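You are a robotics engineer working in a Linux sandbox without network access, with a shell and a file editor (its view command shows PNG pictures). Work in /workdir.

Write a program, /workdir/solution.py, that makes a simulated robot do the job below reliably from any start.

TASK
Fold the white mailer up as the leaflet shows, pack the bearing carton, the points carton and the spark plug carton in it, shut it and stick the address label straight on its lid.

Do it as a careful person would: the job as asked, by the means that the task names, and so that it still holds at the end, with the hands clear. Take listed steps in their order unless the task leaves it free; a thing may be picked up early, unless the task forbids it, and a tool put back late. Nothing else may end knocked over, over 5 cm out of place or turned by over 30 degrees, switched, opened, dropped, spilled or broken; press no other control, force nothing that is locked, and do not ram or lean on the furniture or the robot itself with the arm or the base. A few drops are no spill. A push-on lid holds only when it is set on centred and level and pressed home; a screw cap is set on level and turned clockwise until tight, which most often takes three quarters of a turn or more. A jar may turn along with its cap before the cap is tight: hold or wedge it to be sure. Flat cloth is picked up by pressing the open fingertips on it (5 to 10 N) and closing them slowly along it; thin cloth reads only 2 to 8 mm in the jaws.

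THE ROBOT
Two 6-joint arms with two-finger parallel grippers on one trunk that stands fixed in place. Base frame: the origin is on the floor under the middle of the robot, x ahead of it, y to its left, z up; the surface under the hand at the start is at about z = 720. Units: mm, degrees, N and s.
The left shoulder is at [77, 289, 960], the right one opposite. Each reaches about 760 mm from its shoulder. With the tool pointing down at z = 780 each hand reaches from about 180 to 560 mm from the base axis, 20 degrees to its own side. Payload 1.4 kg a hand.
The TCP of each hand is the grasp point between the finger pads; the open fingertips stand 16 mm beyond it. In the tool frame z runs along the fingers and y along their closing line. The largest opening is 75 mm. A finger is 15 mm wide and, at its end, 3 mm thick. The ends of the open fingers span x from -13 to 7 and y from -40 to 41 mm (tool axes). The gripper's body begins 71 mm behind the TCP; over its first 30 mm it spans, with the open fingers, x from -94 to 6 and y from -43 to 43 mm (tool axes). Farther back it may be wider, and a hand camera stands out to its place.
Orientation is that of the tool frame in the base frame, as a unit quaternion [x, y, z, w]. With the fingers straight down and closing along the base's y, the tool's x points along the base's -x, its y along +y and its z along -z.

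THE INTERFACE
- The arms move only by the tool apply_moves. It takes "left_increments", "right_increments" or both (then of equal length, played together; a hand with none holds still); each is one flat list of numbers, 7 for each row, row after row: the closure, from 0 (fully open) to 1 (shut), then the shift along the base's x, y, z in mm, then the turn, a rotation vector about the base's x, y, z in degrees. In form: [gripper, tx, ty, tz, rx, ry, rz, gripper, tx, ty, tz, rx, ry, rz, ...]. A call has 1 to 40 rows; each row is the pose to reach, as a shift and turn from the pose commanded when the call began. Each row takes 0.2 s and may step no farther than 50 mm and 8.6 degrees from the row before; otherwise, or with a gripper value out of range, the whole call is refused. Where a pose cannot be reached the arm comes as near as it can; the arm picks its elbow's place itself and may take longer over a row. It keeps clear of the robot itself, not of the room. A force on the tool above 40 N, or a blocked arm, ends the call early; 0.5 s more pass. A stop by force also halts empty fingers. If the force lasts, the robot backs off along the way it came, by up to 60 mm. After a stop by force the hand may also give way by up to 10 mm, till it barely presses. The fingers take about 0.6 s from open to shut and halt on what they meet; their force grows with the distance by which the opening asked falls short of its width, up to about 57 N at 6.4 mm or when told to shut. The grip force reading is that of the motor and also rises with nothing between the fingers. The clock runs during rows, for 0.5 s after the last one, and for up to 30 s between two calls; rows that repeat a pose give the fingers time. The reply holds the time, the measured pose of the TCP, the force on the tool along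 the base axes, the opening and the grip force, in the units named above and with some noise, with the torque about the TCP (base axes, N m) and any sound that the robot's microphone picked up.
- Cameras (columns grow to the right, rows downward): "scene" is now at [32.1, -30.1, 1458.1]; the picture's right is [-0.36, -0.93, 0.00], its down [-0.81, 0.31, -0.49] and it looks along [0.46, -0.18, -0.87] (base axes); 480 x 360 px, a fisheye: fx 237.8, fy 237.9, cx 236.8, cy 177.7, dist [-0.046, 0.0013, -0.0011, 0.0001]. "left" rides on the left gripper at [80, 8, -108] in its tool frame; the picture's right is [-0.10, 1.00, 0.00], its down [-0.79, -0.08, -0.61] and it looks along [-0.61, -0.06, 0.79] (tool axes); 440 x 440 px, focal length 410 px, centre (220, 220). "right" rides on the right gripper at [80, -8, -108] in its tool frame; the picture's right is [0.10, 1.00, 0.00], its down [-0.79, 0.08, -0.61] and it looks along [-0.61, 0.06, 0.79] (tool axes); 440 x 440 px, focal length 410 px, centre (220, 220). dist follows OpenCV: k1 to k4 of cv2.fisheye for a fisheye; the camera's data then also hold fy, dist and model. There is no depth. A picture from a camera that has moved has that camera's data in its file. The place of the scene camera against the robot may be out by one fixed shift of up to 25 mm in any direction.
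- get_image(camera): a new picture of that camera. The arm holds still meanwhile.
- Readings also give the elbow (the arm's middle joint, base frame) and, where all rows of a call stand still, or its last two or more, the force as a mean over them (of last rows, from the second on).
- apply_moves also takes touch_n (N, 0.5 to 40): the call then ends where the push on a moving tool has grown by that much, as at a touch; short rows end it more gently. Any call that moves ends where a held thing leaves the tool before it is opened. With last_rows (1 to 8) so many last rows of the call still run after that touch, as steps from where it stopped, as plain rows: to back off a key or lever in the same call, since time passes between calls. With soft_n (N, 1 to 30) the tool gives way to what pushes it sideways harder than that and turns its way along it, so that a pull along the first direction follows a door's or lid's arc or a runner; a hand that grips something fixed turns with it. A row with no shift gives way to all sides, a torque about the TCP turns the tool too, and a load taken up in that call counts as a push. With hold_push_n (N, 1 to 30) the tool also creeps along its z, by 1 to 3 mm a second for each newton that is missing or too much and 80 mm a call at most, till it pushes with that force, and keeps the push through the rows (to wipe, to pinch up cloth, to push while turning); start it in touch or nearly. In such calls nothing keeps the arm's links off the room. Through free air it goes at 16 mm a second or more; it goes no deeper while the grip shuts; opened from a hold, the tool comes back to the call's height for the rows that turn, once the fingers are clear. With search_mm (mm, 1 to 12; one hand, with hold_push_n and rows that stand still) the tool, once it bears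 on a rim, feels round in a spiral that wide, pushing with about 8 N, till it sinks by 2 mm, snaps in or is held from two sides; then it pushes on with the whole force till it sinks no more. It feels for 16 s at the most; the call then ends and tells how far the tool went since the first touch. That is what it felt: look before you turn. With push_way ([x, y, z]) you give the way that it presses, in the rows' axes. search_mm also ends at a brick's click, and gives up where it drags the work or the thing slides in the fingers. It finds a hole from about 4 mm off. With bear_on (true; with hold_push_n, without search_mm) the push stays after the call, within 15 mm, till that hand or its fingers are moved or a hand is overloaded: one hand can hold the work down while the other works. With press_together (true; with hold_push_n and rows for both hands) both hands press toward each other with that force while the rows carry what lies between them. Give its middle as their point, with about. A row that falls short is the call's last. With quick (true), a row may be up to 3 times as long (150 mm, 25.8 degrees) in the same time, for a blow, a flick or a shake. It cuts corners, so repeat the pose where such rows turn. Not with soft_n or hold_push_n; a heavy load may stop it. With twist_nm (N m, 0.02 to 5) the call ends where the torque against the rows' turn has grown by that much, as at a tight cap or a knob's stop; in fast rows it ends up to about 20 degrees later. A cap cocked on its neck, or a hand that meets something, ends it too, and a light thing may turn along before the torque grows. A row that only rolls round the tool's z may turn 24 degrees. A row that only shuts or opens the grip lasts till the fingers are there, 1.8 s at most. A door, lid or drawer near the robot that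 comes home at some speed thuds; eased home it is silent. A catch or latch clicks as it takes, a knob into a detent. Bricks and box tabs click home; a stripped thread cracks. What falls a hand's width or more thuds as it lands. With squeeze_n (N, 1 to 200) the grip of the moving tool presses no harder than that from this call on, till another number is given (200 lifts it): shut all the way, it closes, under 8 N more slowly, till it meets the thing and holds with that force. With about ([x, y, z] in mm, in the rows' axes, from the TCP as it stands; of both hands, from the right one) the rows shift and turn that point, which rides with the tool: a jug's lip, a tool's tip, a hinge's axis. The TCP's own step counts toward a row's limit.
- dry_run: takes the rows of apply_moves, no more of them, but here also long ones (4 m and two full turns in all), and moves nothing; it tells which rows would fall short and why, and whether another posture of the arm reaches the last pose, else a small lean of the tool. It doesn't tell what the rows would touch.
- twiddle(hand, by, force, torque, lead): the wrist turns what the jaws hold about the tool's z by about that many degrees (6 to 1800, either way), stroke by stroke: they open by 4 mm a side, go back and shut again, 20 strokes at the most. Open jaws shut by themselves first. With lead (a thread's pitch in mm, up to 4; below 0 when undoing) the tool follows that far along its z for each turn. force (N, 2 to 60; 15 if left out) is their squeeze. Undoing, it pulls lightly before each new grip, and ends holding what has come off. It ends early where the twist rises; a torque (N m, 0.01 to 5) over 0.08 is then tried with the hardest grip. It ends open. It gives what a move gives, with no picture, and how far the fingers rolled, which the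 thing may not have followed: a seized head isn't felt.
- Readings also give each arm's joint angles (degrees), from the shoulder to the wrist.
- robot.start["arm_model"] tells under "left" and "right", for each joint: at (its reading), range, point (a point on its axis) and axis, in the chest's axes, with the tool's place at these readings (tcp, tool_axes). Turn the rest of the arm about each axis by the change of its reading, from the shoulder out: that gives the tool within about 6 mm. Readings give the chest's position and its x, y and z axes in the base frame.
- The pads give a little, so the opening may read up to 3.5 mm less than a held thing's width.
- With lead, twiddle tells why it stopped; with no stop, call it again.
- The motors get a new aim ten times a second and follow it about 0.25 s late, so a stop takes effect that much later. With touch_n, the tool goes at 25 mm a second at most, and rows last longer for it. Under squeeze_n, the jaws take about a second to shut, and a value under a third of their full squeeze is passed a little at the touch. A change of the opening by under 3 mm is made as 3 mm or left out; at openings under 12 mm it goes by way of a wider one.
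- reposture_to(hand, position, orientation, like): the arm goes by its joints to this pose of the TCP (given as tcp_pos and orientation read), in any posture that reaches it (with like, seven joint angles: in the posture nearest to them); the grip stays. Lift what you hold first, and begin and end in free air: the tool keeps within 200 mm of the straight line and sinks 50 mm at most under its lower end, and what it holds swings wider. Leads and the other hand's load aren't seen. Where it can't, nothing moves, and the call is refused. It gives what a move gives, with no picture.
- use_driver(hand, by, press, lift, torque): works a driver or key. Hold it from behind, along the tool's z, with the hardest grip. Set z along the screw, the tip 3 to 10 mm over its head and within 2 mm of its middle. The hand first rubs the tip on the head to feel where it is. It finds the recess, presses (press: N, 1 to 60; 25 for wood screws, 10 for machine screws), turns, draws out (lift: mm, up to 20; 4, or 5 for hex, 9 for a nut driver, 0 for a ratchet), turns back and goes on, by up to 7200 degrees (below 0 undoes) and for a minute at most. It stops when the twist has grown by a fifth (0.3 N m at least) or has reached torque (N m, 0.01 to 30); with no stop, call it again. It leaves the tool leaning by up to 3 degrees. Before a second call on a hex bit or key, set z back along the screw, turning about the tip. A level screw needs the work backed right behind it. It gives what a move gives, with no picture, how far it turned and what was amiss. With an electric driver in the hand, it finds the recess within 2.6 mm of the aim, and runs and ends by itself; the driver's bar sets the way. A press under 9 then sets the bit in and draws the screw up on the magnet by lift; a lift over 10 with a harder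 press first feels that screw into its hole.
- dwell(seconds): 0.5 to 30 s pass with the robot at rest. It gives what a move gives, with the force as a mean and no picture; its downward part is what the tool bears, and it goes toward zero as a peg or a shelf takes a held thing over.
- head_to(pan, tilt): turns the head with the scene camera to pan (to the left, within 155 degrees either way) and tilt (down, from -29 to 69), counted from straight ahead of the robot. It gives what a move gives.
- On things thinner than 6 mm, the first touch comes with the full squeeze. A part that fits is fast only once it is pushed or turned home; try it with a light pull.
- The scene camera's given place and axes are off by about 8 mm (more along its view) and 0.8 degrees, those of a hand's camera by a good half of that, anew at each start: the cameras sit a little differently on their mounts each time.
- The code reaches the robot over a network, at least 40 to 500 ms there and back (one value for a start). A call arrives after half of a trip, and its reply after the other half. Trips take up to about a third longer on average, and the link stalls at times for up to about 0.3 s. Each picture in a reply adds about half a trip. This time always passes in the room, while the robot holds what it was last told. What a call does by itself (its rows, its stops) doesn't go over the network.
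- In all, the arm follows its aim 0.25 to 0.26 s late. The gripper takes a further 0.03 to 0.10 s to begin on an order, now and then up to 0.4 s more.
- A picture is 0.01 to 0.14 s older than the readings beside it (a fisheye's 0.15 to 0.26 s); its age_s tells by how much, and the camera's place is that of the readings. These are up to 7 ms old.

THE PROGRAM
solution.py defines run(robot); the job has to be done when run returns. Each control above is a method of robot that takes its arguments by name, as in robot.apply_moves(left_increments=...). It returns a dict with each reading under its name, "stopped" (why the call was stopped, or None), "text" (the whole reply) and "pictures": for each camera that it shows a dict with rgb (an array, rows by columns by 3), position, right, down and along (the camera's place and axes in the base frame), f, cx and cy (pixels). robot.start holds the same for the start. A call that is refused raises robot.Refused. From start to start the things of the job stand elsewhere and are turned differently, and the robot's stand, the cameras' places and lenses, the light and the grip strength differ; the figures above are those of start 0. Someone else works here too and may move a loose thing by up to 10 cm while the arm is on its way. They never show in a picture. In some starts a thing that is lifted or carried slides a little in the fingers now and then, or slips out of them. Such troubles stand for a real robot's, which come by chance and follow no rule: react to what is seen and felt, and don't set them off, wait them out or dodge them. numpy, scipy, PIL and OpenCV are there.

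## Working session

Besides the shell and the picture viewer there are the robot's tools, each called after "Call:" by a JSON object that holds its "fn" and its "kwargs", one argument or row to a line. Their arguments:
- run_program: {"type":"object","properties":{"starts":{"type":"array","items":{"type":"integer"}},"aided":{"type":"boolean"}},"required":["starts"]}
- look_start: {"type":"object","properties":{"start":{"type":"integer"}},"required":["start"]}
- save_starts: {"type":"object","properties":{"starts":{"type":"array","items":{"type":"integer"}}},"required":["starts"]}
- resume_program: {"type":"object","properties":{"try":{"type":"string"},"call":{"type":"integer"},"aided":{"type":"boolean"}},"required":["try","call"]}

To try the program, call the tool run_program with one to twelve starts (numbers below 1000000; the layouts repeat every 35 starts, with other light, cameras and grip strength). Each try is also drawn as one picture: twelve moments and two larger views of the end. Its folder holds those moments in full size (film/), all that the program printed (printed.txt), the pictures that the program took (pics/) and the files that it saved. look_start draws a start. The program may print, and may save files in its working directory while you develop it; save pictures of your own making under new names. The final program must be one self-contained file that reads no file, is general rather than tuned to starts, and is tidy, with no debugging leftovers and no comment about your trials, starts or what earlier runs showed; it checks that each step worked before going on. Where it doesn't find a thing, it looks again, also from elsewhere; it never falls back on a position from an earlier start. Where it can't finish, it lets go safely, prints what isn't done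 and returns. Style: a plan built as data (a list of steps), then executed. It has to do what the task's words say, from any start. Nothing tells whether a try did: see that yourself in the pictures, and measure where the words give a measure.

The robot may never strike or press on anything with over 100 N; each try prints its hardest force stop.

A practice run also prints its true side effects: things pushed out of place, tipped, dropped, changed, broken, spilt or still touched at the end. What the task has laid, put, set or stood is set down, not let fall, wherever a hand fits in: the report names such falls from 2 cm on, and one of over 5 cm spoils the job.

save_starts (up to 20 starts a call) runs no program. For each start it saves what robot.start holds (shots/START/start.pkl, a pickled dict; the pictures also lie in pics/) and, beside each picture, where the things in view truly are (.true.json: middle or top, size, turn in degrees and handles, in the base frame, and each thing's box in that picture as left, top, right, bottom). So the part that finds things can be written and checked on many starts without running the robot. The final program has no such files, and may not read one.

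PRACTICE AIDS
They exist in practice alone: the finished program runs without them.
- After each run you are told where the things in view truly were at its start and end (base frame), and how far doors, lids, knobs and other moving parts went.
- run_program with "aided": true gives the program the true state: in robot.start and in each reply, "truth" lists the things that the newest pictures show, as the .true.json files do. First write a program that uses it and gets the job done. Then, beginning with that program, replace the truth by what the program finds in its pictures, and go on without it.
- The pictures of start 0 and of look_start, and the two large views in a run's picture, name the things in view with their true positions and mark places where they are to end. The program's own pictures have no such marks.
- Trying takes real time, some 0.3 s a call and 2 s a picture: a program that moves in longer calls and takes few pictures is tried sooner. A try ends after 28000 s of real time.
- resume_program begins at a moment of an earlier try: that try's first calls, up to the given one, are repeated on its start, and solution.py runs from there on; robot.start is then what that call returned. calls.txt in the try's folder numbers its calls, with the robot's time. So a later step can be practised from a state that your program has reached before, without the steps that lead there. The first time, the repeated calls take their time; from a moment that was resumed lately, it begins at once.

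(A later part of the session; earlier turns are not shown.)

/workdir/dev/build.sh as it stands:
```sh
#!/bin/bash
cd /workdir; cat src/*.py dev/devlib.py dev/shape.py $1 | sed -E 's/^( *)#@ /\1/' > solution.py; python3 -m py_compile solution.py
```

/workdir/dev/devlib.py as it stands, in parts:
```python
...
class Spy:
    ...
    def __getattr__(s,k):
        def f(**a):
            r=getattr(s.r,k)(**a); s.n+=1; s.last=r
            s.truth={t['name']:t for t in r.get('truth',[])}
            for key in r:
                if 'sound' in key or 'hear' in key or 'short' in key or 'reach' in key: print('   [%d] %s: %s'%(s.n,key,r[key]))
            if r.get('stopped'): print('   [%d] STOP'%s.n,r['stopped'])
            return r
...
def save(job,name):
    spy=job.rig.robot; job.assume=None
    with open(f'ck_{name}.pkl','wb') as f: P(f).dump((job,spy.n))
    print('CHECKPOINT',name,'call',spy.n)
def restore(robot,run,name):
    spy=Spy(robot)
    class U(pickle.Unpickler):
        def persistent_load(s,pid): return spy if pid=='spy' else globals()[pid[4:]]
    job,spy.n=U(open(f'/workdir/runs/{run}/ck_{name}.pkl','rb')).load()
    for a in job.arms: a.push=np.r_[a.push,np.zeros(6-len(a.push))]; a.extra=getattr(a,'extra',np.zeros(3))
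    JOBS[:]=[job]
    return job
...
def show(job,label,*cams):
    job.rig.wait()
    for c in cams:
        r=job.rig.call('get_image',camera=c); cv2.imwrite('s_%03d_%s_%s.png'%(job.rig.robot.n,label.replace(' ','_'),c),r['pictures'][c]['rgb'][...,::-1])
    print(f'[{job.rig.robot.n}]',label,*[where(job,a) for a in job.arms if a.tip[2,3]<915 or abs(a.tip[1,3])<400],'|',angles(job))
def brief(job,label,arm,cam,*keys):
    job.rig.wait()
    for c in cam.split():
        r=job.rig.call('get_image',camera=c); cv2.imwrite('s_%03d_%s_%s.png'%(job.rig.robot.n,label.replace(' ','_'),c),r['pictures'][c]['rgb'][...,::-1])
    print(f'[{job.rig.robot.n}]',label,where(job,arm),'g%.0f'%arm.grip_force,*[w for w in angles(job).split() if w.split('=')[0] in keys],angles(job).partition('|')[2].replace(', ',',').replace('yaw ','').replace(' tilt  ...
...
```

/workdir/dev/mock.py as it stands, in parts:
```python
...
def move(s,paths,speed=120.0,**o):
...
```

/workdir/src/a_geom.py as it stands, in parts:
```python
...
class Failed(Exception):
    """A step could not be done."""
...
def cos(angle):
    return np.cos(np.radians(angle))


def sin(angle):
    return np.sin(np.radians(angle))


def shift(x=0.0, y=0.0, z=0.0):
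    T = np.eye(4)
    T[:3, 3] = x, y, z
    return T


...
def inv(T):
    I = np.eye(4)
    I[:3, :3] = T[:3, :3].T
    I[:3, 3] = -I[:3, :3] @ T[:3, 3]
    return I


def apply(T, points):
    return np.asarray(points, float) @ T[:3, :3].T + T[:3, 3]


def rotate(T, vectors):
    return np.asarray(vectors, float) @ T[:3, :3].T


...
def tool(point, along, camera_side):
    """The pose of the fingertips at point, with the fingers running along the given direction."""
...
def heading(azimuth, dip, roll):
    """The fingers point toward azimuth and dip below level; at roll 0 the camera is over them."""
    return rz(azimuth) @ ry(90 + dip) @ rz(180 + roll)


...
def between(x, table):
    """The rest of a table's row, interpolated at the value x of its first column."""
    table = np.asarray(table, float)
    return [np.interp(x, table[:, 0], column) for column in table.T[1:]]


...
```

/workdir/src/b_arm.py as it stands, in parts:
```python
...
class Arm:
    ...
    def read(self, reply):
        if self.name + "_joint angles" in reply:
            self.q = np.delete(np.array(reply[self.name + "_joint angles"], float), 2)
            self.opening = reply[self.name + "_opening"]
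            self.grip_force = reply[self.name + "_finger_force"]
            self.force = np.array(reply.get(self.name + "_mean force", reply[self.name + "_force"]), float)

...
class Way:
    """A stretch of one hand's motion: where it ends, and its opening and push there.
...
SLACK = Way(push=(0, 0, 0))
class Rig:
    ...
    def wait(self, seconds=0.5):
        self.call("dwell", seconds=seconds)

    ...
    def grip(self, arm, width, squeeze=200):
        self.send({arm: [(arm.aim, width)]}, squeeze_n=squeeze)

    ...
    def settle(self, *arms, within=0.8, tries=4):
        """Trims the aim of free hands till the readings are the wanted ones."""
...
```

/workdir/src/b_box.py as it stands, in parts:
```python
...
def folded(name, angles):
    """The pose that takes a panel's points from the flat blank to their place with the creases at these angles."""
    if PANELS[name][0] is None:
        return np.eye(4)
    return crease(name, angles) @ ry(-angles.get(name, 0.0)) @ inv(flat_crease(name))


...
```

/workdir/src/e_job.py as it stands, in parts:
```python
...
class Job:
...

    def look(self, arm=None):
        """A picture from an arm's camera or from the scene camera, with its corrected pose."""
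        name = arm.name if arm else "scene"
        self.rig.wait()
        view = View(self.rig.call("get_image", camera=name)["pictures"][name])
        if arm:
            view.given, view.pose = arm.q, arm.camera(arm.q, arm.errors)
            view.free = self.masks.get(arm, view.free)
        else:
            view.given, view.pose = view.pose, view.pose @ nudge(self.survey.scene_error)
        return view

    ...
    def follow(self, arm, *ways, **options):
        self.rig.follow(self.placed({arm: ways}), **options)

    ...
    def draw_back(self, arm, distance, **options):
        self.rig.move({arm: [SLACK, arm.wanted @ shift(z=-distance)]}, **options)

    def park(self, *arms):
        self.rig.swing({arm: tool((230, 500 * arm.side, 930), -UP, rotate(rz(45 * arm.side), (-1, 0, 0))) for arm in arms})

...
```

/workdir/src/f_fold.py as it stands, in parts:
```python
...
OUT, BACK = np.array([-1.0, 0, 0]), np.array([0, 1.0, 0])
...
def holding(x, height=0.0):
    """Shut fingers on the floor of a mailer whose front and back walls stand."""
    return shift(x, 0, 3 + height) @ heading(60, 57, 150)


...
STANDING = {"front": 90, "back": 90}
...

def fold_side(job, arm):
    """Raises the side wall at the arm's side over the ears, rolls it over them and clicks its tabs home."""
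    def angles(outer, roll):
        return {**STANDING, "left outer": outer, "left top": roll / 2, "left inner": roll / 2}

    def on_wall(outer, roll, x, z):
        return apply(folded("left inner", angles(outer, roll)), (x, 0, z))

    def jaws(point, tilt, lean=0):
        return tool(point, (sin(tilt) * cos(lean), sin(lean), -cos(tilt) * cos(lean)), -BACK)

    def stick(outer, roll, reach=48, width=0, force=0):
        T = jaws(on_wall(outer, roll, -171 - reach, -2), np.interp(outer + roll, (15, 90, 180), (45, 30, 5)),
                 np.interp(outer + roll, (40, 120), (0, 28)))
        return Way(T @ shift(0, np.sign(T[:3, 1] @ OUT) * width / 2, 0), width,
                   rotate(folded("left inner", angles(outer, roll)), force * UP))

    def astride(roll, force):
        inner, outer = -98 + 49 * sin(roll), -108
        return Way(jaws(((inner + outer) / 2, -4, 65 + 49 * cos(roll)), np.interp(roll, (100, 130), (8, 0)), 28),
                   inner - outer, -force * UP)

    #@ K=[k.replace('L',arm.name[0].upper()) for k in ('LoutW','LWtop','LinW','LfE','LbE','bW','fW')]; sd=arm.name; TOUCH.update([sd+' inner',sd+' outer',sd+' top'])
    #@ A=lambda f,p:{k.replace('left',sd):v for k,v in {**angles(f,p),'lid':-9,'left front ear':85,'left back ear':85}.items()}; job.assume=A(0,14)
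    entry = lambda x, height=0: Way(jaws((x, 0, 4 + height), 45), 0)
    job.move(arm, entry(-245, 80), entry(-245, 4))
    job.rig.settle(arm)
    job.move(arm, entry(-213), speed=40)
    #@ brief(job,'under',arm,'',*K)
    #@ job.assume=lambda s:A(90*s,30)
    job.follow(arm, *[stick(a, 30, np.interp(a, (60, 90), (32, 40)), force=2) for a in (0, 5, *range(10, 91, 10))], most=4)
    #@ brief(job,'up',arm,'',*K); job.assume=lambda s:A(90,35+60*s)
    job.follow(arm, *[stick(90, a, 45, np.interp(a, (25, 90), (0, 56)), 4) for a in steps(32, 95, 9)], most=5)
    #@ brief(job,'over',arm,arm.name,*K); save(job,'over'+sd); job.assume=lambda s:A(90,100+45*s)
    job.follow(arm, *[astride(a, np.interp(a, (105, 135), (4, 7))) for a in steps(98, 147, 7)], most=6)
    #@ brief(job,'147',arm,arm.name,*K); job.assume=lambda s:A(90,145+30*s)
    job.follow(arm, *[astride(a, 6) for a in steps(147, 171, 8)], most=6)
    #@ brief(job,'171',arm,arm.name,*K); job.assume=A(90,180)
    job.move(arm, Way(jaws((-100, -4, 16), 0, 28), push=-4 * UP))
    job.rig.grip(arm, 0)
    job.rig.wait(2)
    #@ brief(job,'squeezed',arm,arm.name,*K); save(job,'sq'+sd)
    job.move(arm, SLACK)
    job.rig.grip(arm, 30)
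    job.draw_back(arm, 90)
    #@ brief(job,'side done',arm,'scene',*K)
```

Call:
{"fn": "resume_program", "kwargs": {
  "try": "052_start18",
  "call": 393,
  "aided": true
}}

```text
start 18: the program ran to its end; ended at 826 s after 48 calls; force stops 0; side effects: pk mailer is still touched; picture: runs/054_start18/film.png
truly, at the start (base frame, mm): white mailer middle [434.0, 31.0, 721.0], turned -88.0 degrees; bearing carton middle [612.0, 225.0, 729.0], turned 66.0 degrees; white mailer inside top [438.0, 31.0, 723.0], turned -88.0 degrees; points carton middle [446.0, -271.0, 730.0], turned -70.0 degrees; spark plug carton middle [565.0, 334.0, 732.0], turned -166.0 degrees; address label middle [598.0, -321.0, 795.0], turned -72.0 degrees; white mailer right front ear middle [347.0, -100.0, 721.0], turned to -0.0 degrees (shut 90.0, open 0.0); white mailer front wall middle [342.0, 28.0, 721.0], turned to 0.0 degrees (shut 90.0, open 0.0); white mailer right outer wall middle [438.0, -103.0, 721.0], turned to 0.0 degrees (shut 90.0, open 0.0); white mailer right wall top middle [439.0, -137.0, 721.0], turned to 0.0 degrees (shut 90.0, open 0.0); white mailer right inner wall middle [440.0, -171.0, 721.0], turned to 0.0 degrees (shut 90.0, open 0.0); white mailer left front ear middle [339.0, 155.0, 721.0], turned to -0.0 degrees (shut 90.0, open 0.0); white mailer right back ear middle [529.0, -94.0, 721.0], turned to 0.0 degrees (shut 90.0, open 0.0); white mailer left inner wall middle [428.0, 232.0, 721.0], turned to 0.0 degrees (shut 90.0, open 0.0); white mailer back wall middle [526.0, 33.0, 721.0], turned to -0.0 degrees (shut 90.0, open 0.0); white mailer left outer wall middle [430.0, 164.0, 721.0], turned to 0.0 degrees (shut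 90.0, open 0.0)
truly, at the end (base frame, mm): white mailer middle [427.0, 15.0, 721.0], turned -89.0 degrees; bearing carton middle [395.0, 443.0, 729.0], turned 40.0 degrees; white mailer inside top [431.0, 15.0, 723.0], turned -89.0 degrees; points carton middle [446.0, -271.0, 730.0], turned -70.0 degrees; address label middle [598.0, -321.0, 795.0], turned -72.0 degrees; white mailer front wall middle [361.0, 14.0, 751.0], turned to 82.1 degrees (shut 90.0, open 0.0); white mailer back wall middle [490.0, 16.0, 752.0], turned to 86.3 degrees (shut 90.0, open 0.0); white mailer left front ear middle [383.0, 128.0, 754.0], turned to 59.5 degrees (shut 90.0, open 0.0); white mailer left inner wall middle [425.0, 175.0, 777.0], turned to 23.7 degrees (shut 90.0, open 0.0); white mailer right outer wall middle [429.0, -119.0, 722.0], turned to 0.0 degrees (shut 90.0, open 0.0); white mailer left lid wing middle [494.0, 131.0, 843.0], turned to 2.2 degrees (shut 90.0, open 0.0); white mailer right back ear middle [498.0, -111.0, 750.0], turned to -13.3 degrees (shut 90.0, open 0.0); white mailer right front ear middle [345.0, -107.0, 748.0], turned to -41.4 degrees (shut 90.0, open 0.0); white mailer left wall top middle [424.0, 177.0, 744.0], turned to 54.2 degrees (shut 90.0, open 0.0); white mailer left outer wall middle [425.0, 148.0, 731.0], turned to 18.0 degrees (shut 90.0, open 0.0); white mailer lid middle [496.0, 16.0, 842.0], turned to -0.2 degrees (shut 90.0, open 0.0)
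truly, parts that move: white mailer right front ear turns from 90 (shut) to 0 (open) degrees: -0 at the start, -41.4 to -0 on the way, -41.4 at the end; white mailer front wall turns from 90 (shut) to 0 (open) degrees: 0 at the start, 0 to 92.2 on the way, 82.1 at the end; white mailer right outer wall turns from 90 (shut) to 0 (open) degrees: 0 at the start, 0 to 0 on the way, 0 at the end; white mailer right wall top turns from 90 (shut) to 0 (open) degrees: 0 at the start, 0 to 0 on the way, 0 at the end; white mailer right inner wall turns from 90 (shut) to 0 (open) degrees: 0 at the start, 0 to 0 on the way, 0 at the end; white mailer left front ear turns from 90 (shut) to 0 (open) degrees: -0 at the start, -0 to 91.9 on the way, 59.5 at the end; white mailer right back ear turns from 90 (shut) to 0 (open) degrees: 0 at the start, -13.4 to 0 on the way, -13.3 at the end; white mailer left inner wall turns from 90 (shut) to 0 (open) degrees: 0 at the start, 0 to 45.7 on the way, 23.7 at the end
[397] F6.0 l [-86.8  -1.8  80.3] F[-5.4 -2.5  3.4] w0 g42 LinW=36 LoutW=90 LWtop=14  [427,15,721] -89
[399] F7.5 l [-86.8  -1.5  80.4] F[-5.5 -1.7  3.6] w0 g42 LinW=37 LoutW=90 LWtop=16  [427,15,721] -89
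[401] F9.0 l [-86.5  -1.7  78.6] F[-5.5 -1.5  3.2] w0 g42 LinW=38 LoutW=90 LWtop=20  [427,15,721] -89
[403] F10.5 l [-85.3  -0.7  78.2] F[-5.8 -1.1  3.5] w0 g42 LinW=38 LoutW=90 LWtop=24  [427,15,721] -89
[405] F12.0 l [-74.2  -2.3  79.6] F[-4.4 -1.   2.9] w0 g42 LinW=38 LoutW=90 LWtop=31  [427,15,721] -89
[407] t40 F4 l [-61.8  -3.5  77.5] F[-1.3 -2.5  3.2] w0 g42 LinW=41 LoutW=90 LWtop=37  [427,15,721] -89
[409] t50 F3 l [-59.3  -3.1  70.8] F[-2.1 -2.4  3.2] w0 g43 LinW=42 LoutW=90 LWtop=48  [427,15,721] -89
[411] t52 F3 l [-66.2  -1.7  69.2] F[1.9 0.6 1.9] w28 g0 LinW=46 LoutW=72 LWtop=67  [427,15,721] -89
[414] t54 F3 l [-80.1  -1.3  68.7] F[ 0.5 -0.4  2. ] w54 g0 LinW=45 LoutW=46 LWtop=74  [427,15,721] -89
[416] t68 F4 l [-99.2  -0.8  50.4] F[-1.5 -1.6  2.7] w54 g0 LinW=43 LoutW=19 LWtop=86  [427,15,721] -89
[419] t82 F4 l [-112.1   -0.6   37.6] F[-2.  -1.   2.3] w51 g0 LinW=40 LoutW=4  [427,15,721] -89
[421] t88 F5 l [-124.2   -1.9   28.7] F[-1.9 -0.5  2.1] w45 g0 LinW=37 LoutW=0  [427,15,721] -89
[423] t90 F5 l [-131.4   -2.5   24.3] F[-0.8  0.2  3.7] w36 g1 LinW=37 LoutW=0  [427,15,721] -89
[425] t90 F5 l [-140.5   -4.4   19.6] F[-0.9 -0.1  4.1] w28 g2 LinW=35 LoutW=0  [427,15,721] -89
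[427] rolled l [-140.5   -4.4   19.6] F[-1.3  0.2  4.2] w28 g1 LinW=34 LoutW=0 LWtop=83  [427,15,721] -89
CHECKPOINT rolled call 427
[431] 14 l [-152.    -4.3   20.7] F[-4.5 -1.  10.2] w13 g5 LinW=28 LoutW=0 LWtop=86  [427,15,721] -89
[435] squeezed l [-158.4   -4.5   21.9] F[-5.6 -1.4 10.4] w4 g10 LinW=21 LoutW=0 LWtop=83  [427,15,721] -89
[439] open l [-137.8   -5.3   17.9] F[-4.7 -0.3  2.8] w30 g2 LinW=32 LoutW=0 LWtop=96  [427,15,721] -89
[441] end l [-103.1  -38.1  101.7] F[ 0.9  1.3 -0.3] w30 g0 LinW=24 LoutW=18 LWtop=54  [427,15,721] -89
CHECKPOINT left call 441
```

```bash
cd /workdir && python3 - <<'EOF'
s=open('src/f_fold.py').read()
a=s.index('def fold_side')
s=s[:a]+'''def fold_side(job, arm):
    """Raises the side wall at the arm's side, rolls it over the ears and clicks its tabs home."""
    def jaws(x, z, tilt, lean, width):
        """The inner finger's tip is at x and z; with a tilt, the outer finger's is lower."""
        T = tool((x, 0, z), (sin(tilt) * cos(lean), sin(lean), -cos(tilt) * cos(lean)), -BACK)
        return T @ shift(0, np.sign(T[:3, 1] @ OUT) * width / 2, 0)

    def pushing(outer, top, inner, reach, force, drag=0.0):
        panel = folded("left inner", {"left outer": outer, "left top": top, "left inner": inner})
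        x, _, z = apply(panel, (-171 - reach, 0, -2))
        tilt, lean, width = between(outer, ((0, 45, 0, 0), (20, 42, 2, 0), (50, 35, 14, 20), (90, 25, 28, 52)))
        return Way(jaws(x, z, tilt, lean, width), width, rotate(panel, (-drag, 0, force)))

    def astride(z, force):
        x, tilt = between(z, ((20, -90, 0), (26, -79, 5), (32, -70, 10), (40, -63, 16), (50, -59, 22), (70, -58, 25)))
        width = (x + 105) / cos(tilt)
        return Way(jaws(x, z, tilt, 28, width), width, (np.interp(z, (25, 55), (0, 3.5)), 0.25 * force, -force))

    def finger():
        return apply(inv(job.frame) @ arm.tip, [(0, -arm.opening / 2, 0), (0, arm.opening / 2, 0)])[:, ::2].dot(
            np.diag([arm.side, 1])).max(0)

    #@ K=[k.replace('L',arm.name[0].upper()) for k in ('LoutW','LWtop','LinW','bW','fW')]; sd=arm.name; TOUCH.update([sd+' inner',sd+' outer',sd+' top'])
    #@ A=lambda f,t,i:{k.replace('left',sd):v for k,v in {**STANDING,'left outer':f,'left top':t,'left inner':i,'left front ear':90,'left back ear':90}.items()}; job.assume=A(0,0,19)
    entry = lambda x, height=0: Way(jaws(x, 4 + height, 45, 0, 0), 0)
    job.move(arm, entry(-245, 80), entry(-245, 4))
    job.rig.settle(arm)
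    job.move(arm, entry(-213), speed=40)
    #@ job.assume=lambda s:A(90*s,5,25)
    job.follow(arm, *[pushing(a, 5, 25, np.interp(a, (40, 90), (32, 20)), 2.2) for a in (0, 5, *range(10, 91, 10))], most=4)
    #@ brief(job,'up',arm,'',*K); job.assume=A(90,15,32)
    job.move(arm, pushing(90, 5, 25, 14, 3))
    job.move(job.other(arm), Way(push=(6, 1, -18)))
    for force in np.arange(7, 18, 1.5):
        job.move(arm, pushing(90, 15, 32, 14, force, 1.5), speed=30)
        job.rig.wait()
        #@ print(force,finger(),end=' '); brief(job,'',arm,'',*K)
        if finger()[0] > -80:
            break
    else:
        raise Failed("the side wall's top crease doesn't give")
    #@ job.assume=None
    force, z = 5.0, 78.0
    for _ in range(25):
        job.move(arm, astride(z - 7, force), speed=40)
        job.rig.wait()
        sunk, z = z - finger()[1], finger()[1]
        force = np.clip(force + (6 - sunk) / 5, 3, 14)
        #@ print('%.1f'%force,finger(),end=' '); brief(job,'',arm,'',*K)
        if z < 28 or globals().get('MOCK') and _>6:
            break
    #@ brief(job,'rolled',arm,arm.name,*K); save(job,'rolled'+sd)
    job.move(job.other(arm), Way(push=(1, 1, -17)))
    job.move(arm, Way(jaws(-93, 21, 0, 28, 14), 14, (0, 0.7, -3)), speed=30)
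    #@ brief(job,'14',arm,arm.name,*K)
    job.rig.grip(arm, 0)
    job.rig.wait(2)
    #@ brief(job,'squeezed',arm,arm.name,*K); save(job,'sq'+sd)
    job.move(arm, SLACK)
    job.rig.grip(arm, 30)
    job.draw_back(arm, 90)
    #@ brief(job,'side done',arm,'scene',*K)


'''
open('src/f_fold.py','w').write(s)
s=open('src/e_job.py').read()
s=s.replace('''    def look(self''','''    def other(self, arm):
        return self.right if arm is self.left else self.left

    def look(self''')
open('src/e_job.py','w').write(s)
EOF
cat > dev/x.py <<'EOF'
def run(robot):
    job=restore(robot,'050_start18','walls')
    rig,L,R=job.rig,job.left,job.right
    fold_side(job,L);  save(job,'left')
EOF
sed -i 's/        if finger()\[0\] > -80:/        if finger()[0] > -80 or globals().get("MOCK"):/' src/f_fold.py
dev/build.sh dev/x.py && python3 dev/mock.py 35 | grep -v '^--' | cut -c1-200
```

```text
  m3 line 1067: [l left inner:f2@31 -1]
7.0 [-97.7  79.5] -- 
4.8 [-59.2  70.8] -- 
4.5 [-59.7  63.4] -- 
4.2 [-60.4  55.9] -- 
3.9 [-60.7  48.6] -- 
3.7 [-63.2  41.6] -- 
3.6 [-68.1  34.9] -- 
3.5 [-76.2  28.3] -- 
3.3 [-87.6  21.7] -- 
```

Call:
{"fn": "resume_program", "kwargs": {
  "try": "050_start18",
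  "call": 374,
  "aided": true
}}

```text
start 18: the program ran to its end; ended at 823 s after 66 calls; force stops 0; side effects: pk mailer is still touched; picture: runs/055_start18/film.png
truly, at the start (base frame, mm): white mailer middle [434.0, 31.0, 721.0], turned -88.0 degrees; bearing carton middle [612.0, 225.0, 729.0], turned 66.0 degrees; white mailer inside top [438.0, 31.0, 723.0], turned -88.0 degrees; points carton middle [446.0, -271.0, 730.0], turned -70.0 degrees; spark plug carton middle [565.0, 334.0, 732.0], turned -166.0 degrees; address label middle [598.0, -321.0, 795.0], turned -72.0 degrees; white mailer right front ear middle [347.0, -100.0, 721.0], turned to -0.0 degrees (shut 90.0, open 0.0); white mailer front wall middle [342.0, 28.0, 721.0], turned to 0.0 degrees (shut 90.0, open 0.0); white mailer right outer wall middle [438.0, -103.0, 721.0], turned to 0.0 degrees (shut 90.0, open 0.0); white mailer right wall top middle [439.0, -137.0, 721.0], turned to 0.0 degrees (shut 90.0, open 0.0); white mailer right inner wall middle [440.0, -171.0, 721.0], turned to 0.0 degrees (shut 90.0, open 0.0); white mailer left front ear middle [339.0, 155.0, 721.0], turned to -0.0 degrees (shut 90.0, open 0.0); white mailer right back ear middle [529.0, -94.0, 721.0], turned to 0.0 degrees (shut 90.0, open 0.0); white mailer left inner wall middle [428.0, 232.0, 721.0], turned to 0.0 degrees (shut 90.0, open 0.0); white mailer back wall middle [526.0, 33.0, 721.0], turned to -0.0 degrees (shut 90.0, open 0.0); white mailer left outer wall middle [430.0, 164.0, 721.0], turned to 0.0 degrees (shut 90.0, open 0.0)
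truly, at the end (base frame, mm): white mailer middle [427.0, 16.0, 721.0], turned -89.0 degrees; bearing carton middle [395.0, 443.0, 729.0], turned 40.0 degrees; white mailer inside top [431.0, 16.0, 723.0], turned -89.0 degrees; points carton middle [446.0, -271.0, 730.0], turned -70.0 degrees; address label middle [598.0, -321.0, 795.0], turned -72.0 degrees; white mailer left wall top middle [425.0, 116.0, 784.0], turned to 69.4 degrees (shut 90.0, open 0.0); white mailer front wall middle [366.0, 15.0, 752.0], turned to 91.2 degrees (shut 90.0, open 0.0); white mailer back wall middle [490.0, 16.0, 752.0], turned to 87.8 degrees (shut 90.0, open 0.0); white mailer left front ear middle [392.0, 115.0, 750.0], turned to 89.6 degrees (shut 90.0, open 0.0); white mailer left inner wall middle [425.0, 112.0, 755.0], turned to 109.1 degrees (shut 90.0, open 0.0); white mailer right outer wall middle [429.0, -118.0, 722.0], turned to 0.0 degrees (shut 90.0, open 0.0); white mailer left outer wall middle [425.0, 119.0, 752.0], turned to 89.9 degrees (shut 90.0, open 0.0); white mailer left lid wing middle [491.0, 131.0, 843.0], turned to 2.2 degrees (shut 90.0, open 0.0); white mailer right front ear middle [350.0, -106.0, 751.0], turned to -41.4 degrees (shut 90.0, open 0.0); white mailer right back ear middle [498.0, -110.0, 750.0], turned to -13.3 degrees (shut 90.0, open 0.0); white mailer lid middle [493.0, 17.0, 842.0], turned to -0.3 degrees (shut 90.0, open 0.0)
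truly, parts that move: white mailer right front ear turns from 90 (shut) to 0 (open) degrees: -0 at the start, -41.5 to -0 on the way, -41.4 at the end; white mailer front wall turns from 90 (shut) to 0 (open) degrees: 0 at the start, 0 to 92.2 on the way, 91.2 at the end; white mailer right outer wall turns from 90 (shut) to 0 (open) degrees: 0 at the start, 0 to 0 on the way, 0 at the end; white mailer right wall top turns from 90 (shut) to 0 (open) degrees: 0 at the start, 0 to 0 on the way, 0 at the end; white mailer right inner wall turns from 90 (shut) to 0 (open) degrees: 0 at the start, 0 to 0 on the way, 0 at the end; white mailer left front ear turns from 90 (shut) to 0 (open) degrees: -0 at the start, -0 to 89.6 on the way, 89.6 at the end; white mailer right back ear turns from 90 (shut) to 0 (open) degrees: 0 at the start, -13.4 to 0 on the way, -13.3 at the end; white mailer left inner wall turns from 90 (shut) to 0 (open) degrees: 0 at the start, 0 to 110.8 on the way, 109.1 at the end
[393] up l [-119.8   -2.7   74. ] F[-0.7  1.3  0.6] w52 g0 bW=88 fW=92 LinW=27 LoutW=87 LWtop=6  [427,15,721] -89
7.0 [-87.6  80.2] [398]  l [-110.7   -0.8   68.7] F[-5.  -0.6  3. ] w52 g0 bW=88 fW=92 LinW=36 LoutW=90 LWtop=15  [427,15,721] -89
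8.5 [-87.5  78.6] [401]  l [-110.3    0.2   67.7] F[-5.1 -0.9  3. ] w52 g0 bW=88 fW=92 LinW=37 LoutW=90 LWtop=18  [427,15,721] -89
10.0 [-86.   78.8] [404]  l [-108.4   -0.3   67.4] F[-5.1  0.5  3.2] w52 g0 bW=88 fW=92 LinW=37 LoutW=90 LWtop=21  [427,15,721] -89
11.5 [-77.6  80.2] [407]  l [-99.4  -4.7  68.4] F[-3.7  0.7  3.1] w52 g0 bW=88 fW=92 LinW=37 LoutW=90 LWtop=27  [427,15,721] -89
3.8 [-52.7  66.2] [410]  l [-75.8  -8.9  55. ] F[-2.7 -3.2  3.5] w52 g1 bW=88 fW=92 LinW=41 LoutW=90 LWtop=54  [427,15,721] -89
3.1 [-54.4  56.7] [413]  l [-76.8  -6.9  46.6] F[-3.5 -2.7  4.1] w49 g1 bW=88 fW=92 LinW=43 LoutW=90 LWtop=65  [427,15,721] -89
3.0 [-53.7  49.9] [416]  l [-76.4  -4.1  40.3] F[-2.8 -2.4  4.3] w49 g2 bW=88 fW=91 LinW=50 LoutW=90 LWtop=67  [427,15,721] -89
3.0 [-57.   41.8] [419]  l [-78.5  -2.1  34.6] F[-2.1 -2.4  2.9] w45 g1 bW=88 fW=91 LinW=58 LoutW=89 LWtop=71  [427,15,721] -89
3.0 [-63.7  33. ] [422]  l [-81.4  -0.4  29.4] F[-1.7 -1.9  2.9] w36 g0 bW=88 fW=91 LinW=66 LoutW=88 LWtop=77  [427,15,721] -89
3.0 [-73.4  24.6] [425]  l [-86.2   0.2  23.2] F[-0.4 -1.6  2.2] w25 g1 bW=88 fW=91 LinW=77 LoutW=89 LWtop=83  [427,15,721] -89
[427] rolled l [-85.7   0.9  23.7] F[-0.4 -1.9  2.3] w25 g0 bW=88 fW=91 LinW=77 LoutW=89 LWtop=83  [427,15,721] -89
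CHECKPOINT rolledleft call 427
[431] 14 l [-86.3  -0.6  23. ] F[-2.5 -3.1  5.5] w18 g35 bW=88 fW=91 LinW=87 LoutW=89 LWtop=81  [427,15,721] -89
[435] squeezed l [-94.3   1.1  22.7] F[ 0.4 -1.7  6.1] w8 g55 bW=88 fW=91 LinW=111 LoutW=90 LWtop=69  [427,16,721] -89
CHECKPOINT sqleft call 435
[440] side done l [-100.1  -41.7  101.1] F[ 0.9  1.7 -0.3] w30 g0 bW=88 fW=91 LinW=109 LoutW=90 LWtop=69  [427,16,721] -89
CHECKPOINT left call 440
```

```bash
cd /workdir && grep -il click runs/055_start18/*.txt; tail -22 runs/055_start18/calls.txt | cut -c1-200; python3 - <<'EOF'
s=open('/workdir/dev/devlib.py').read()
s=s.replace("            if r.get('stopped')","            for line in r.get('text','').splitlines():\n                if re.search('click|thud|heard|crack',line): print('   [%d] TEXT'%s.n,line[:200])\n            if r.get('stopped')")
open('/workdir/dev/devlib.py','w').write(s)
EOF
cat > dev/x.py <<'EOF'
def run(robot):
    job=restore(robot,'055_start18','left')
    rig,L,R=job.rig,job.left,job.right
    K=('LoutW','LWtop','LinW')
    job.move(R,SLACK,holding(-40,10),holding(-40,10)@shift(z=-130)); job.park(R)
    job.move(L,Way(shift(-20,-20,130)@heading(160,55,-150+300),75) if 0 else Way(shift(-100,-30,110)@heading(90,70,0),0))
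    show(job,'before','left','scene')
    P=lambda z:shift(-98.5,-25,z)@heading(0,88,90+90)
    job.move(L,P(100),P(74)); rig.settle(L)
    for F in (5,12,19,26,33):
        job.move(L,Way(P(65),push=(0,0,-F)),speed=30); brief(job,'F%d'%F,L,'',*K)
    print(rig.robot.last['text'])
    job.move(L,SLACK,P(100)); brief(job,'end',L,'left',*K)
EOF
dev/build.sh dev/x.py && python3 dev/mock.py 35 | grep -v '^--' | cut -c1-200
```

```text
419 798.3 s dwell
420 799.6 s apply_moves
421 800.9 s dwell
422 802.0 s dwell
423 803.7 s apply_moves
424 804.9 s dwell
425 806.1 s dwell
426 807.3 s dwell
427 807.5 s get_image
428 809.0 s apply_moves
429 810.5 s apply_moves
430 811.7 s dwell
431 811.9 s get_image
432 813.5 s apply_moves
433 816.2 s dwell
434 817.4 s dwell
435 817.6 s get_image
436 818.9 s apply_moves
437 820.0 s apply_moves
438 821.8 s apply_moves
439 823.0 s dwell
440 823.2 s get_image
  m3 line 1255: [l AIMROOM@[  38.   15.  127.   26.  106. -146.] -28] UNREACHABLE {'left': (-27, [39.0, 16.0, 126.0, 25.0, 105.0, -145.0])}
  m4 line 1258: [l AIMROOM@[  39.   19.  123.   28.  106. -139.] -21] UNREACHABLE {'left': (-1, [40.0, 23.0, 115.0, 36.0, 105.0, -119.0])}Traceback (most recent call last):
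  File "/workdir/dev/mock.py", line 69, in <module>
    G['run'](R())
    ~~~~~~~~^^^^^
  File "solution.py", line 1261, in run
    print(rig.robot.last['text'])
          ~~~~~~~~~~~~~~^^^^^^^^
KeyError: 'text'
```

```bash
cd /workdir && python3 - <<'EOF'
s=open('dev/x.py').read()
s=s.replace("Way(shift(-20,-20,130)@heading(160,55,-150+300),75) if 0 else Way(shift(-100,-30,110)@heading(90,70,0),0)","Way(shift(-100,-30,110)@heading(90,70,180),0)").replace("heading(0,88,90+90)","heading(90,75,180)").replace("last['text']","last.get('text')").replace("push=(0,0,-F)","push=(0,0.12*F,-F)")
open('dev/x.py','w').write(s)
EOF
dev/build.sh dev/x.py && python3 dev/mock.py 35 | grep -v '^--' | cut -c1-200
```

```text
None
```

Call:
{"fn": "resume_program", "kwargs": {
  "try": "055_start18",
  "call": 440,
  "aided": true
}}

```text
start 18: the program ran to its end; ended at 866 s after 28 calls; force stops 0; side effects: none; picture: runs/056_start18/film.png
truly, at the start (base frame, mm): white mailer middle [434.0, 31.0, 721.0], turned -88.0 degrees; bearing carton middle [612.0, 225.0, 729.0], turned 66.0 degrees; white mailer inside top [438.0, 31.0, 723.0], turned -88.0 degrees; points carton middle [446.0, -271.0, 730.0], turned -70.0 degrees; spark plug carton middle [565.0, 334.0, 732.0], turned -166.0 degrees; address label middle [598.0, -321.0, 795.0], turned -72.0 degrees; white mailer right front ear middle [347.0, -100.0, 721.0], turned to -0.0 degrees (shut 90.0, open 0.0); white mailer front wall middle [342.0, 28.0, 721.0], turned to 0.0 degrees (shut 90.0, open 0.0); white mailer right outer wall middle [438.0, -103.0, 721.0], turned to 0.0 degrees (shut 90.0, open 0.0); white mailer right wall top middle [439.0, -137.0, 721.0], turned to 0.0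 degrees (shut 90.0, open 0.0); white mailer right inner wall middle [440.0, -171.0, 721.0], turned to 0.0 degrees (shut 90.0, open 0.0); white mailer left front ear middle [339.0, 155.0, 721.0], turned to -0.0 degrees (shut 90.0, open 0.0); white mailer right back ear middle [529.0, -94.0, 721.0], turned to 0.0 degrees (shut 90.0, open 0.0); white mailer left inner wall middle [428.0, 232.0, 721.0], turned to 0.0 degrees (shut 90.0, open 0.0); white mailer back wall middle [526.0, 33.0, 721.0], turned to -0.0 degrees (shut 90.0, open 0.0); white mailer left outer wall middle [430.0, 164.0, 721.0], turned to 0.0 degrees (shut 90.0, open 0.0)
truly, at the end (base frame, mm): white mailer middle [427.0, 16.0, 721.0], turned -89.0 degrees; bearing carton middle [395.0, 443.0, 729.0], turned 40.0 degrees; white mailer inside top [431.0, 16.0, 723.0], turned -89.0 degrees; points carton middle [446.0, -271.0, 730.0], turned -70.0 degrees; spark plug carton middle [565.0, 334.0, 732.0], turned -166.0 degrees; address label middle [598.0, -321.0, 795.0], turned -72.0 degrees; white mailer left inner wall middle [425.0, 129.0, 784.0], turned to 64.5 degrees (shut 90.0, open 0.0); white mailer left wall top middle [425.0, 158.0, 771.0], turned to 48.6 degrees (shut 90.0, open 0.0); white mailer left front ear middle [392.0, 116.0, 750.0], turned to 87.9 degrees (shut 90.0, open 0.0); white mailer left lid wing middle [490.0, 131.0, 844.0], turned to 2.2 degrees (shut 90.0, open 0.0); white mailer left outer wall middle [425.0, 139.0, 745.0], turned to 49.1 degrees (shut 90.0, open 0.0); white mailer lid middle [493.0, 17.0, 842.0], turned to -0.3 degrees (shut 90.0, open 0.0); white mailer front wall middle [366.0, 15.0, 752.0], turned to 91.3 degrees (shut 90.0, open 0.0); white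 mailer back wall middle [490.0, 17.0, 752.0], turned to 88.1 degrees (shut 90.0, open 0.0); white mailer tuck flap middle [496.0, 17.0, 929.0], turned to 0.1 degrees (shut 90.0, open 0.0); white mailer right lid wing middle [495.0, -98.0, 844.0], turned to 0.0 degrees (shut 90.0, open 0.0)
truly, parts that move: white mailer right front ear turns from 90 (shut) to 0 (open) degrees: -0 at the start, -41.5 to -0 on the way, -41.4 at the end; white mailer front wall turns from 90 (shut) to 0 (open) degrees: 0 at the start, 0 to 92.2 on the way, 91.3 at the end; white mailer right outer wall turns from 90 (shut) to 0 (open) degrees: 0 at the start, 0 to 0 on the way, 0 at the end; white mailer right wall top turns from 90 (shut) to 0 (open) degrees: 0 at the start, 0 to 0 on the way, 0 at the end; white mailer right inner wall turns from 90 (shut) to 0 (open) degrees: 0 at the start, 0 to 0 on the way, 0 at the end; white mailer left front ear turns from 90 (shut) to 0 (open) degrees: -0 at the start, -0 to 89.3 on the way, 87.9 at the end; white mailer right back ear turns from 90 (shut) to 0 (open) degrees: 0 at the start, -13.4 to 0 on the way, -13.3 at the end; white mailer left inner wall turns from 90 (shut) to 0 (open) degrees: 0 at the start, 0 to 110.8 on the way, 64.5 at the end
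[446] before l [-100.6  -31.8  107.3] F[-0.8 -2.  -0.2] w0 | bW=88 fW=91 LfE=89 LinW=64 Llidwing=2 LoutW=52 LWtop=47 lid=0 RfE=-41 Rlidwing=0 tuck=0 | [427, 16, 721] yaw -89 tilt 0
[457] F5 l [-100.3  -26.5   64.3] F[-0.6 -0.9  7.6] w0 g40 LinW=69 LoutW=50 LWtop=52  [427,16,721] -89
[459] F12 l [-100.   -25.9   64.6] F[-0.7 -2.2 15.7] w0 g40 LinW=69 LoutW=50 LWtop=52  [427,16,721] -89
[461] F19 l [-100.2  -26.    65.1] F[-1.3 -2.8 24.1] w0 g39 LinW=69 LoutW=50 LWtop=52  [427,16,721] -89
[463] F26 l [-102.   -27.6   61.9] F[-1.4 -3.6 29.6] w0 g40 LinW=69 LoutW=50 LWtop=52  [427,16,722] -89
[465] F33 l [-102.2  -28.6   61.3] F[-1.8 -4.6 36.1] w0 g39 LinW=69 LoutW=49 LWtop=52  [427,16,722] -89
t: 859.7
left_tcp_pos: [395.7, 127.0, 791.0]
left_orientation: [0.017, 0.994, 0.047, 0.102]
left_force: [-5.6, 1.3, 36.5]
left_mean force: [-4.67, 1.75, 36.06]
left_wrist_torque: [-0.11, 0.09, -0.04]
left_opening: 0.0
left_finger_force: 39.3
left_joint angles: [28.8, 35.4, 0.0, 102.0, 34.6, 100.1, 26.1]
left_elbow: [212.1, 217.1, 1174.8]
right_tcp_pos: [234.5, -509.3, 949.7]
right_orientation: [0.414, 0.91, -0.033, 0.02]
right_force: [0.2, 0.2, -0.4]
right_mean force: [0.65, 0.05, -0.78]
right_wrist_torque: [0.0, 0.01, 0.01]
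right_opening: 0.0
right_finger_force: 42.5
right_joint angles: [-48.6, 6.7, 0.0, 104.0, 65.7, 92.5, 0.1]
right_elbow: [92.9, -338.0, 1221.8]
chest position: [-0.7, -0.1, 960.1]
chest axes: [[1.0, 0.0, 0.0006], [0.0, 1.0, 0.0001], [-0.0006, -0.0001, 1.0]]
head pan, tilt: [0.0, 58.0]
[468] end l [-98.5 -22.1 102. ] F[ 0.3  0.2 -0.5] w0 g40 LinW=64 LoutW=49 LWtop=49  [427,16,721] -89
```

```bash
cd /workdir && cat > dev/x.py <<'EOF'
def run(robot):
    job=restore(robot,'055_start18','rolledleft')
    rig,L,R=job.rig,job.left,job.right; arm=L
    K=('LoutW','LWtop','LinW')
    def jaws(x, z, tilt, lean, width):
        T = tool((x, 0, z), (sin(tilt) * cos(lean), sin(lean), -cos(tilt) * cos(lean)), -BACK)
        return T @ shift(0, np.sign(T[:3, 1] @ OUT) * width / 2, 0)
    job.move(R, Way(push=(1, 1, -17)))
    rig.wait(6); brief(job,'dwelt',L,'',*K)
    job.move(arm, Way(jaws(-92, 27, 0, 26, 16), 22, (0, 0, 0)), speed=30)
    rig.grip(arm,0); brief(job,'squeezed',L,'',*K)
    rig.grip(arm,7); brief(job,'eased',L,'',*K)
    for F in (8,14,20):
        job.move(arm,Way(jaws(-92, 24, 0, 26, 16),push=(0,.25*F,-F)),speed=40); brief(job,'down%d'%F,L,'',*K)
    job.move(arm, SLACK); rig.grip(arm, 30); brief(job,'open',L,'left',*K); job.draw_back(arm, 70)
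    P=lambda z:shift(-98.5,-25,z)@heading(90,70,180)
    job.move(L,Way(P(80),0),P(74)); rig.settle(L); brief(job,'over',L,'',*K)
    for F in (5,12,19,26):
        job.move(L,Way(P(65),push=(0,0.15*F,-F)),speed=30); brief(job,'F%d'%F,L,'',*K)
    job.move(L,SLACK,P(100)); rig.wait(10); brief(job,'end',L,'left',*K); save(job,'left')
EOF
dev/build.sh dev/x.py && python3 dev/mock.py 35 | grep -v '^--' | cut -c1-200
```

```text
(no output)
```

Call:
{"fn": "resume_program", "kwargs": {
  "try": "055_start18",
  "call": 427,
  "aided": true
}}

```text
start 18: the program ran to its end; ended at 878 s after 41 calls; force stops 0; side effects: pk mailer is still touched; picture: runs/057_start18/film.png
truly, at the start (base frame, mm): white mailer middle [434.0, 31.0, 721.0], turned -88.0 degrees; bearing carton middle [612.0, 225.0, 729.0], turned 66.0 degrees; white mailer inside top [438.0, 31.0, 723.0], turned -88.0 degrees; points carton middle [446.0, -271.0, 730.0], turned -70.0 degrees; spark plug carton middle [565.0, 334.0, 732.0], turned -166.0 degrees; address label middle [598.0, -321.0, 795.0], turned -72.0 degrees; white mailer right front ear middle [347.0, -100.0, 721.0], turned to -0.0 degrees (shut 90.0, open 0.0); white mailer front wall middle [342.0, 28.0, 721.0], turned to 0.0 degrees (shut 90.0, open 0.0); white mailer right outer wall middle [438.0, -103.0, 721.0], turned to 0.0 degrees (shut 90.0, open 0.0); white mailer right wall top middle [439.0, -137.0, 721.0], turned to 0.0 degrees (shut 90.0, open 0.0); white mailer right inner wall middle [440.0, -171.0, 721.0], turned to 0.0 degrees (shut 90.0, open 0.0); white mailer left front ear middle [339.0, 155.0, 721.0], turned to -0.0 degrees (shut 90.0, open 0.0); white mailer right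 back ear middle [529.0, -94.0, 721.0], turned to 0.0 degrees (shut 90.0, open 0.0); white mailer left inner wall middle [428.0, 232.0, 721.0], turned to 0.0 degrees (shut 90.0, open 0.0); white mailer back wall middle [526.0, 33.0, 721.0], turned to -0.0 degrees (shut 90.0, open 0.0); white mailer left outer wall middle [430.0, 164.0, 721.0], turned to 0.0 degrees (shut 90.0, open 0.0)
truly, at the end (base frame, mm): white mailer middle [427.0, 15.0, 721.0], turned -89.0 degrees; bearing carton middle [395.0, 443.0, 729.0], turned 40.0 degrees; white mailer inside top [431.0, 15.0, 723.0], turned -89.0 degrees; points carton middle [446.0, -271.0, 730.0], turned -70.0 degrees; spark plug carton middle [565.0, 334.0, 732.0], turned -166.0 degrees; address label middle [598.0, -321.0, 795.0], turned -72.0 degrees; white mailer left wall top middle [426.0, 115.0, 783.0], turned to 79.7 degrees (shut 90.0, open 0.0); white mailer front wall middle [366.0, 15.0, 752.0], turned to 91.2 degrees (shut 90.0, open 0.0); white mailer back wall middle [490.0, 16.0, 752.0], turned to 88.0 degrees (shut 90.0, open 0.0); white mailer left front ear middle [392.0, 115.0, 750.0], turned to 89.6 degrees (shut 90.0, open 0.0); white mailer left inner wall middle [426.0, 112.0, 754.0], turned to 99.5 degrees (shut 90.0, open 0.0); white mailer left outer wall middle [426.0, 119.0, 752.0], turned to 89.6 degrees (shut 90.0, open 0.0); white mailer left lid wing middle [491.0, 131.0, 844.0], turned to 2.2 degrees (shut 90.0, open 0.0); white mailer right outer wall middle [429.0, -119.0, 722.0], turned to 0.0 degrees (shut 90.0, open 0.0); white mailer right front ear middle [349.0, -106.0, 751.0], turned to -41.4 degrees (shut 90.0, open 0.0); white mailer right back ear middle [497.0,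 -111.0, 750.0], turned to -13.3 degrees (shut 90.0, open 0.0)
truly, parts that move: white mailer right front ear turns from 90 (shut) to 0 (open) degrees: -0 at the start, -41.5 to -0 on the way, -41.4 at the end; white mailer front wall turns from 90 (shut) to 0 (open) degrees: 0 at the start, 0 to 92.2 on the way, 91.2 at the end; white mailer right outer wall turns from 90 (shut) to 0 (open) degrees: 0 at the start, 0 to 0 on the way, 0 at the end; white mailer right wall top turns from 90 (shut) to 0 (open) degrees: 0 at the start, 0 to 0 on the way, 0 at the end; white mailer right inner wall turns from 90 (shut) to 0 (open) degrees: 0 at the start, 0 to 0 on the way, 0 at the end; white mailer left front ear turns from 90 (shut) to 0 (open) degrees: -0 at the start, -0 to 89.6 on the way, 89.6 at the end; white mailer right back ear turns from 90 (shut) to 0 (open) degrees: 0 at the start, -13.4 to 0 on the way, -13.3 at the end; white mailer left inner wall turns from 90 (shut) to 0 (open) degrees: 0 at the start, 0 to 111.1 on the way, 99.5 at the end
[430] dwelt l [-86.1   0.6  23.2] F[-0.2 -1.5  2.2] w25 g1 LinW=77 LoutW=89 LWtop=83  [427,15,721] -89
[433] squeezed l [-94.1   2.   27.1] F[ 0.  -1.8  0.5] w9 g46 LinW=111 LoutW=90 LWtop=69  [427,15,721] -89
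[435] eased l [-94.4   1.7  26.8] F[ 0.2 -0.2  1.9] w9 g14 LinW=111 LoutW=90 LWtop=69  [427,15,721] -89
[437] down8 l [-94.5   2.3  26.7] F[ 0.3 -3.  13.5] w9 g15 LinW=109 LoutW=90 LWtop=71  [427,15,721] -89
[439] down14 l [-94.7   2.8  26.5] F[-0.4 -4.7 18.3] w9 g16 LinW=103 LoutW=90 LWtop=78  [427,15,721] -89
   [440] heard: click, click
   [440] TEXT heard: click, click
[441] down20 l [-94.5   4.6  24.5] F[-1.3 -5.7 22.2] w9 g17 LinW=100 LoutW=90 LWtop=80  [427,15,721] -89
[445] open l [-96.6   1.4  21.4] F[-0.6 -0.3  0.6] w30 g0 LinW=100 LoutW=90 LWtop=80  [427,15,721] -89
[456] over l [-98.5 -24.6  74.5] F[ 0.9  1.7 -0.7] w0 g42 LinW=100 LoutW=90 LWtop=80  [427,15,721] -89
[458] F5 l [-100.8  -29.1   63.3] F[-0.8 -1.2  7.8] w0 g42 LinW=100 LoutW=90 LWtop=80  [427,15,721] -89
[460] F12 l [-100.8  -27.2   64.5] F[-1.4 -2.5 17. ] w0 g42 LinW=100 LoutW=90 LWtop=80  [427,15,721] -89
[462] F19 l [-100.4  -26.5   64.9] F[-1.4 -3.4 24.8] w0 g42 LinW=100 LoutW=90 LWtop=80  [427,15,721] -89
[464] F26 l [-102.6  -28.9   60.7] F[-1.7 -4.2 30.4] w0 g42 LinW=100 LoutW=90 LWtop=80  [427,15,721] -89
[468] end l [-99.  -21.5 101. ] F[-0.2  0.1 -0.6] w0 g42 LinW=100 LoutW=90 LWtop=80  [427,15,721] -89
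CHECKPOINT left call 468
```

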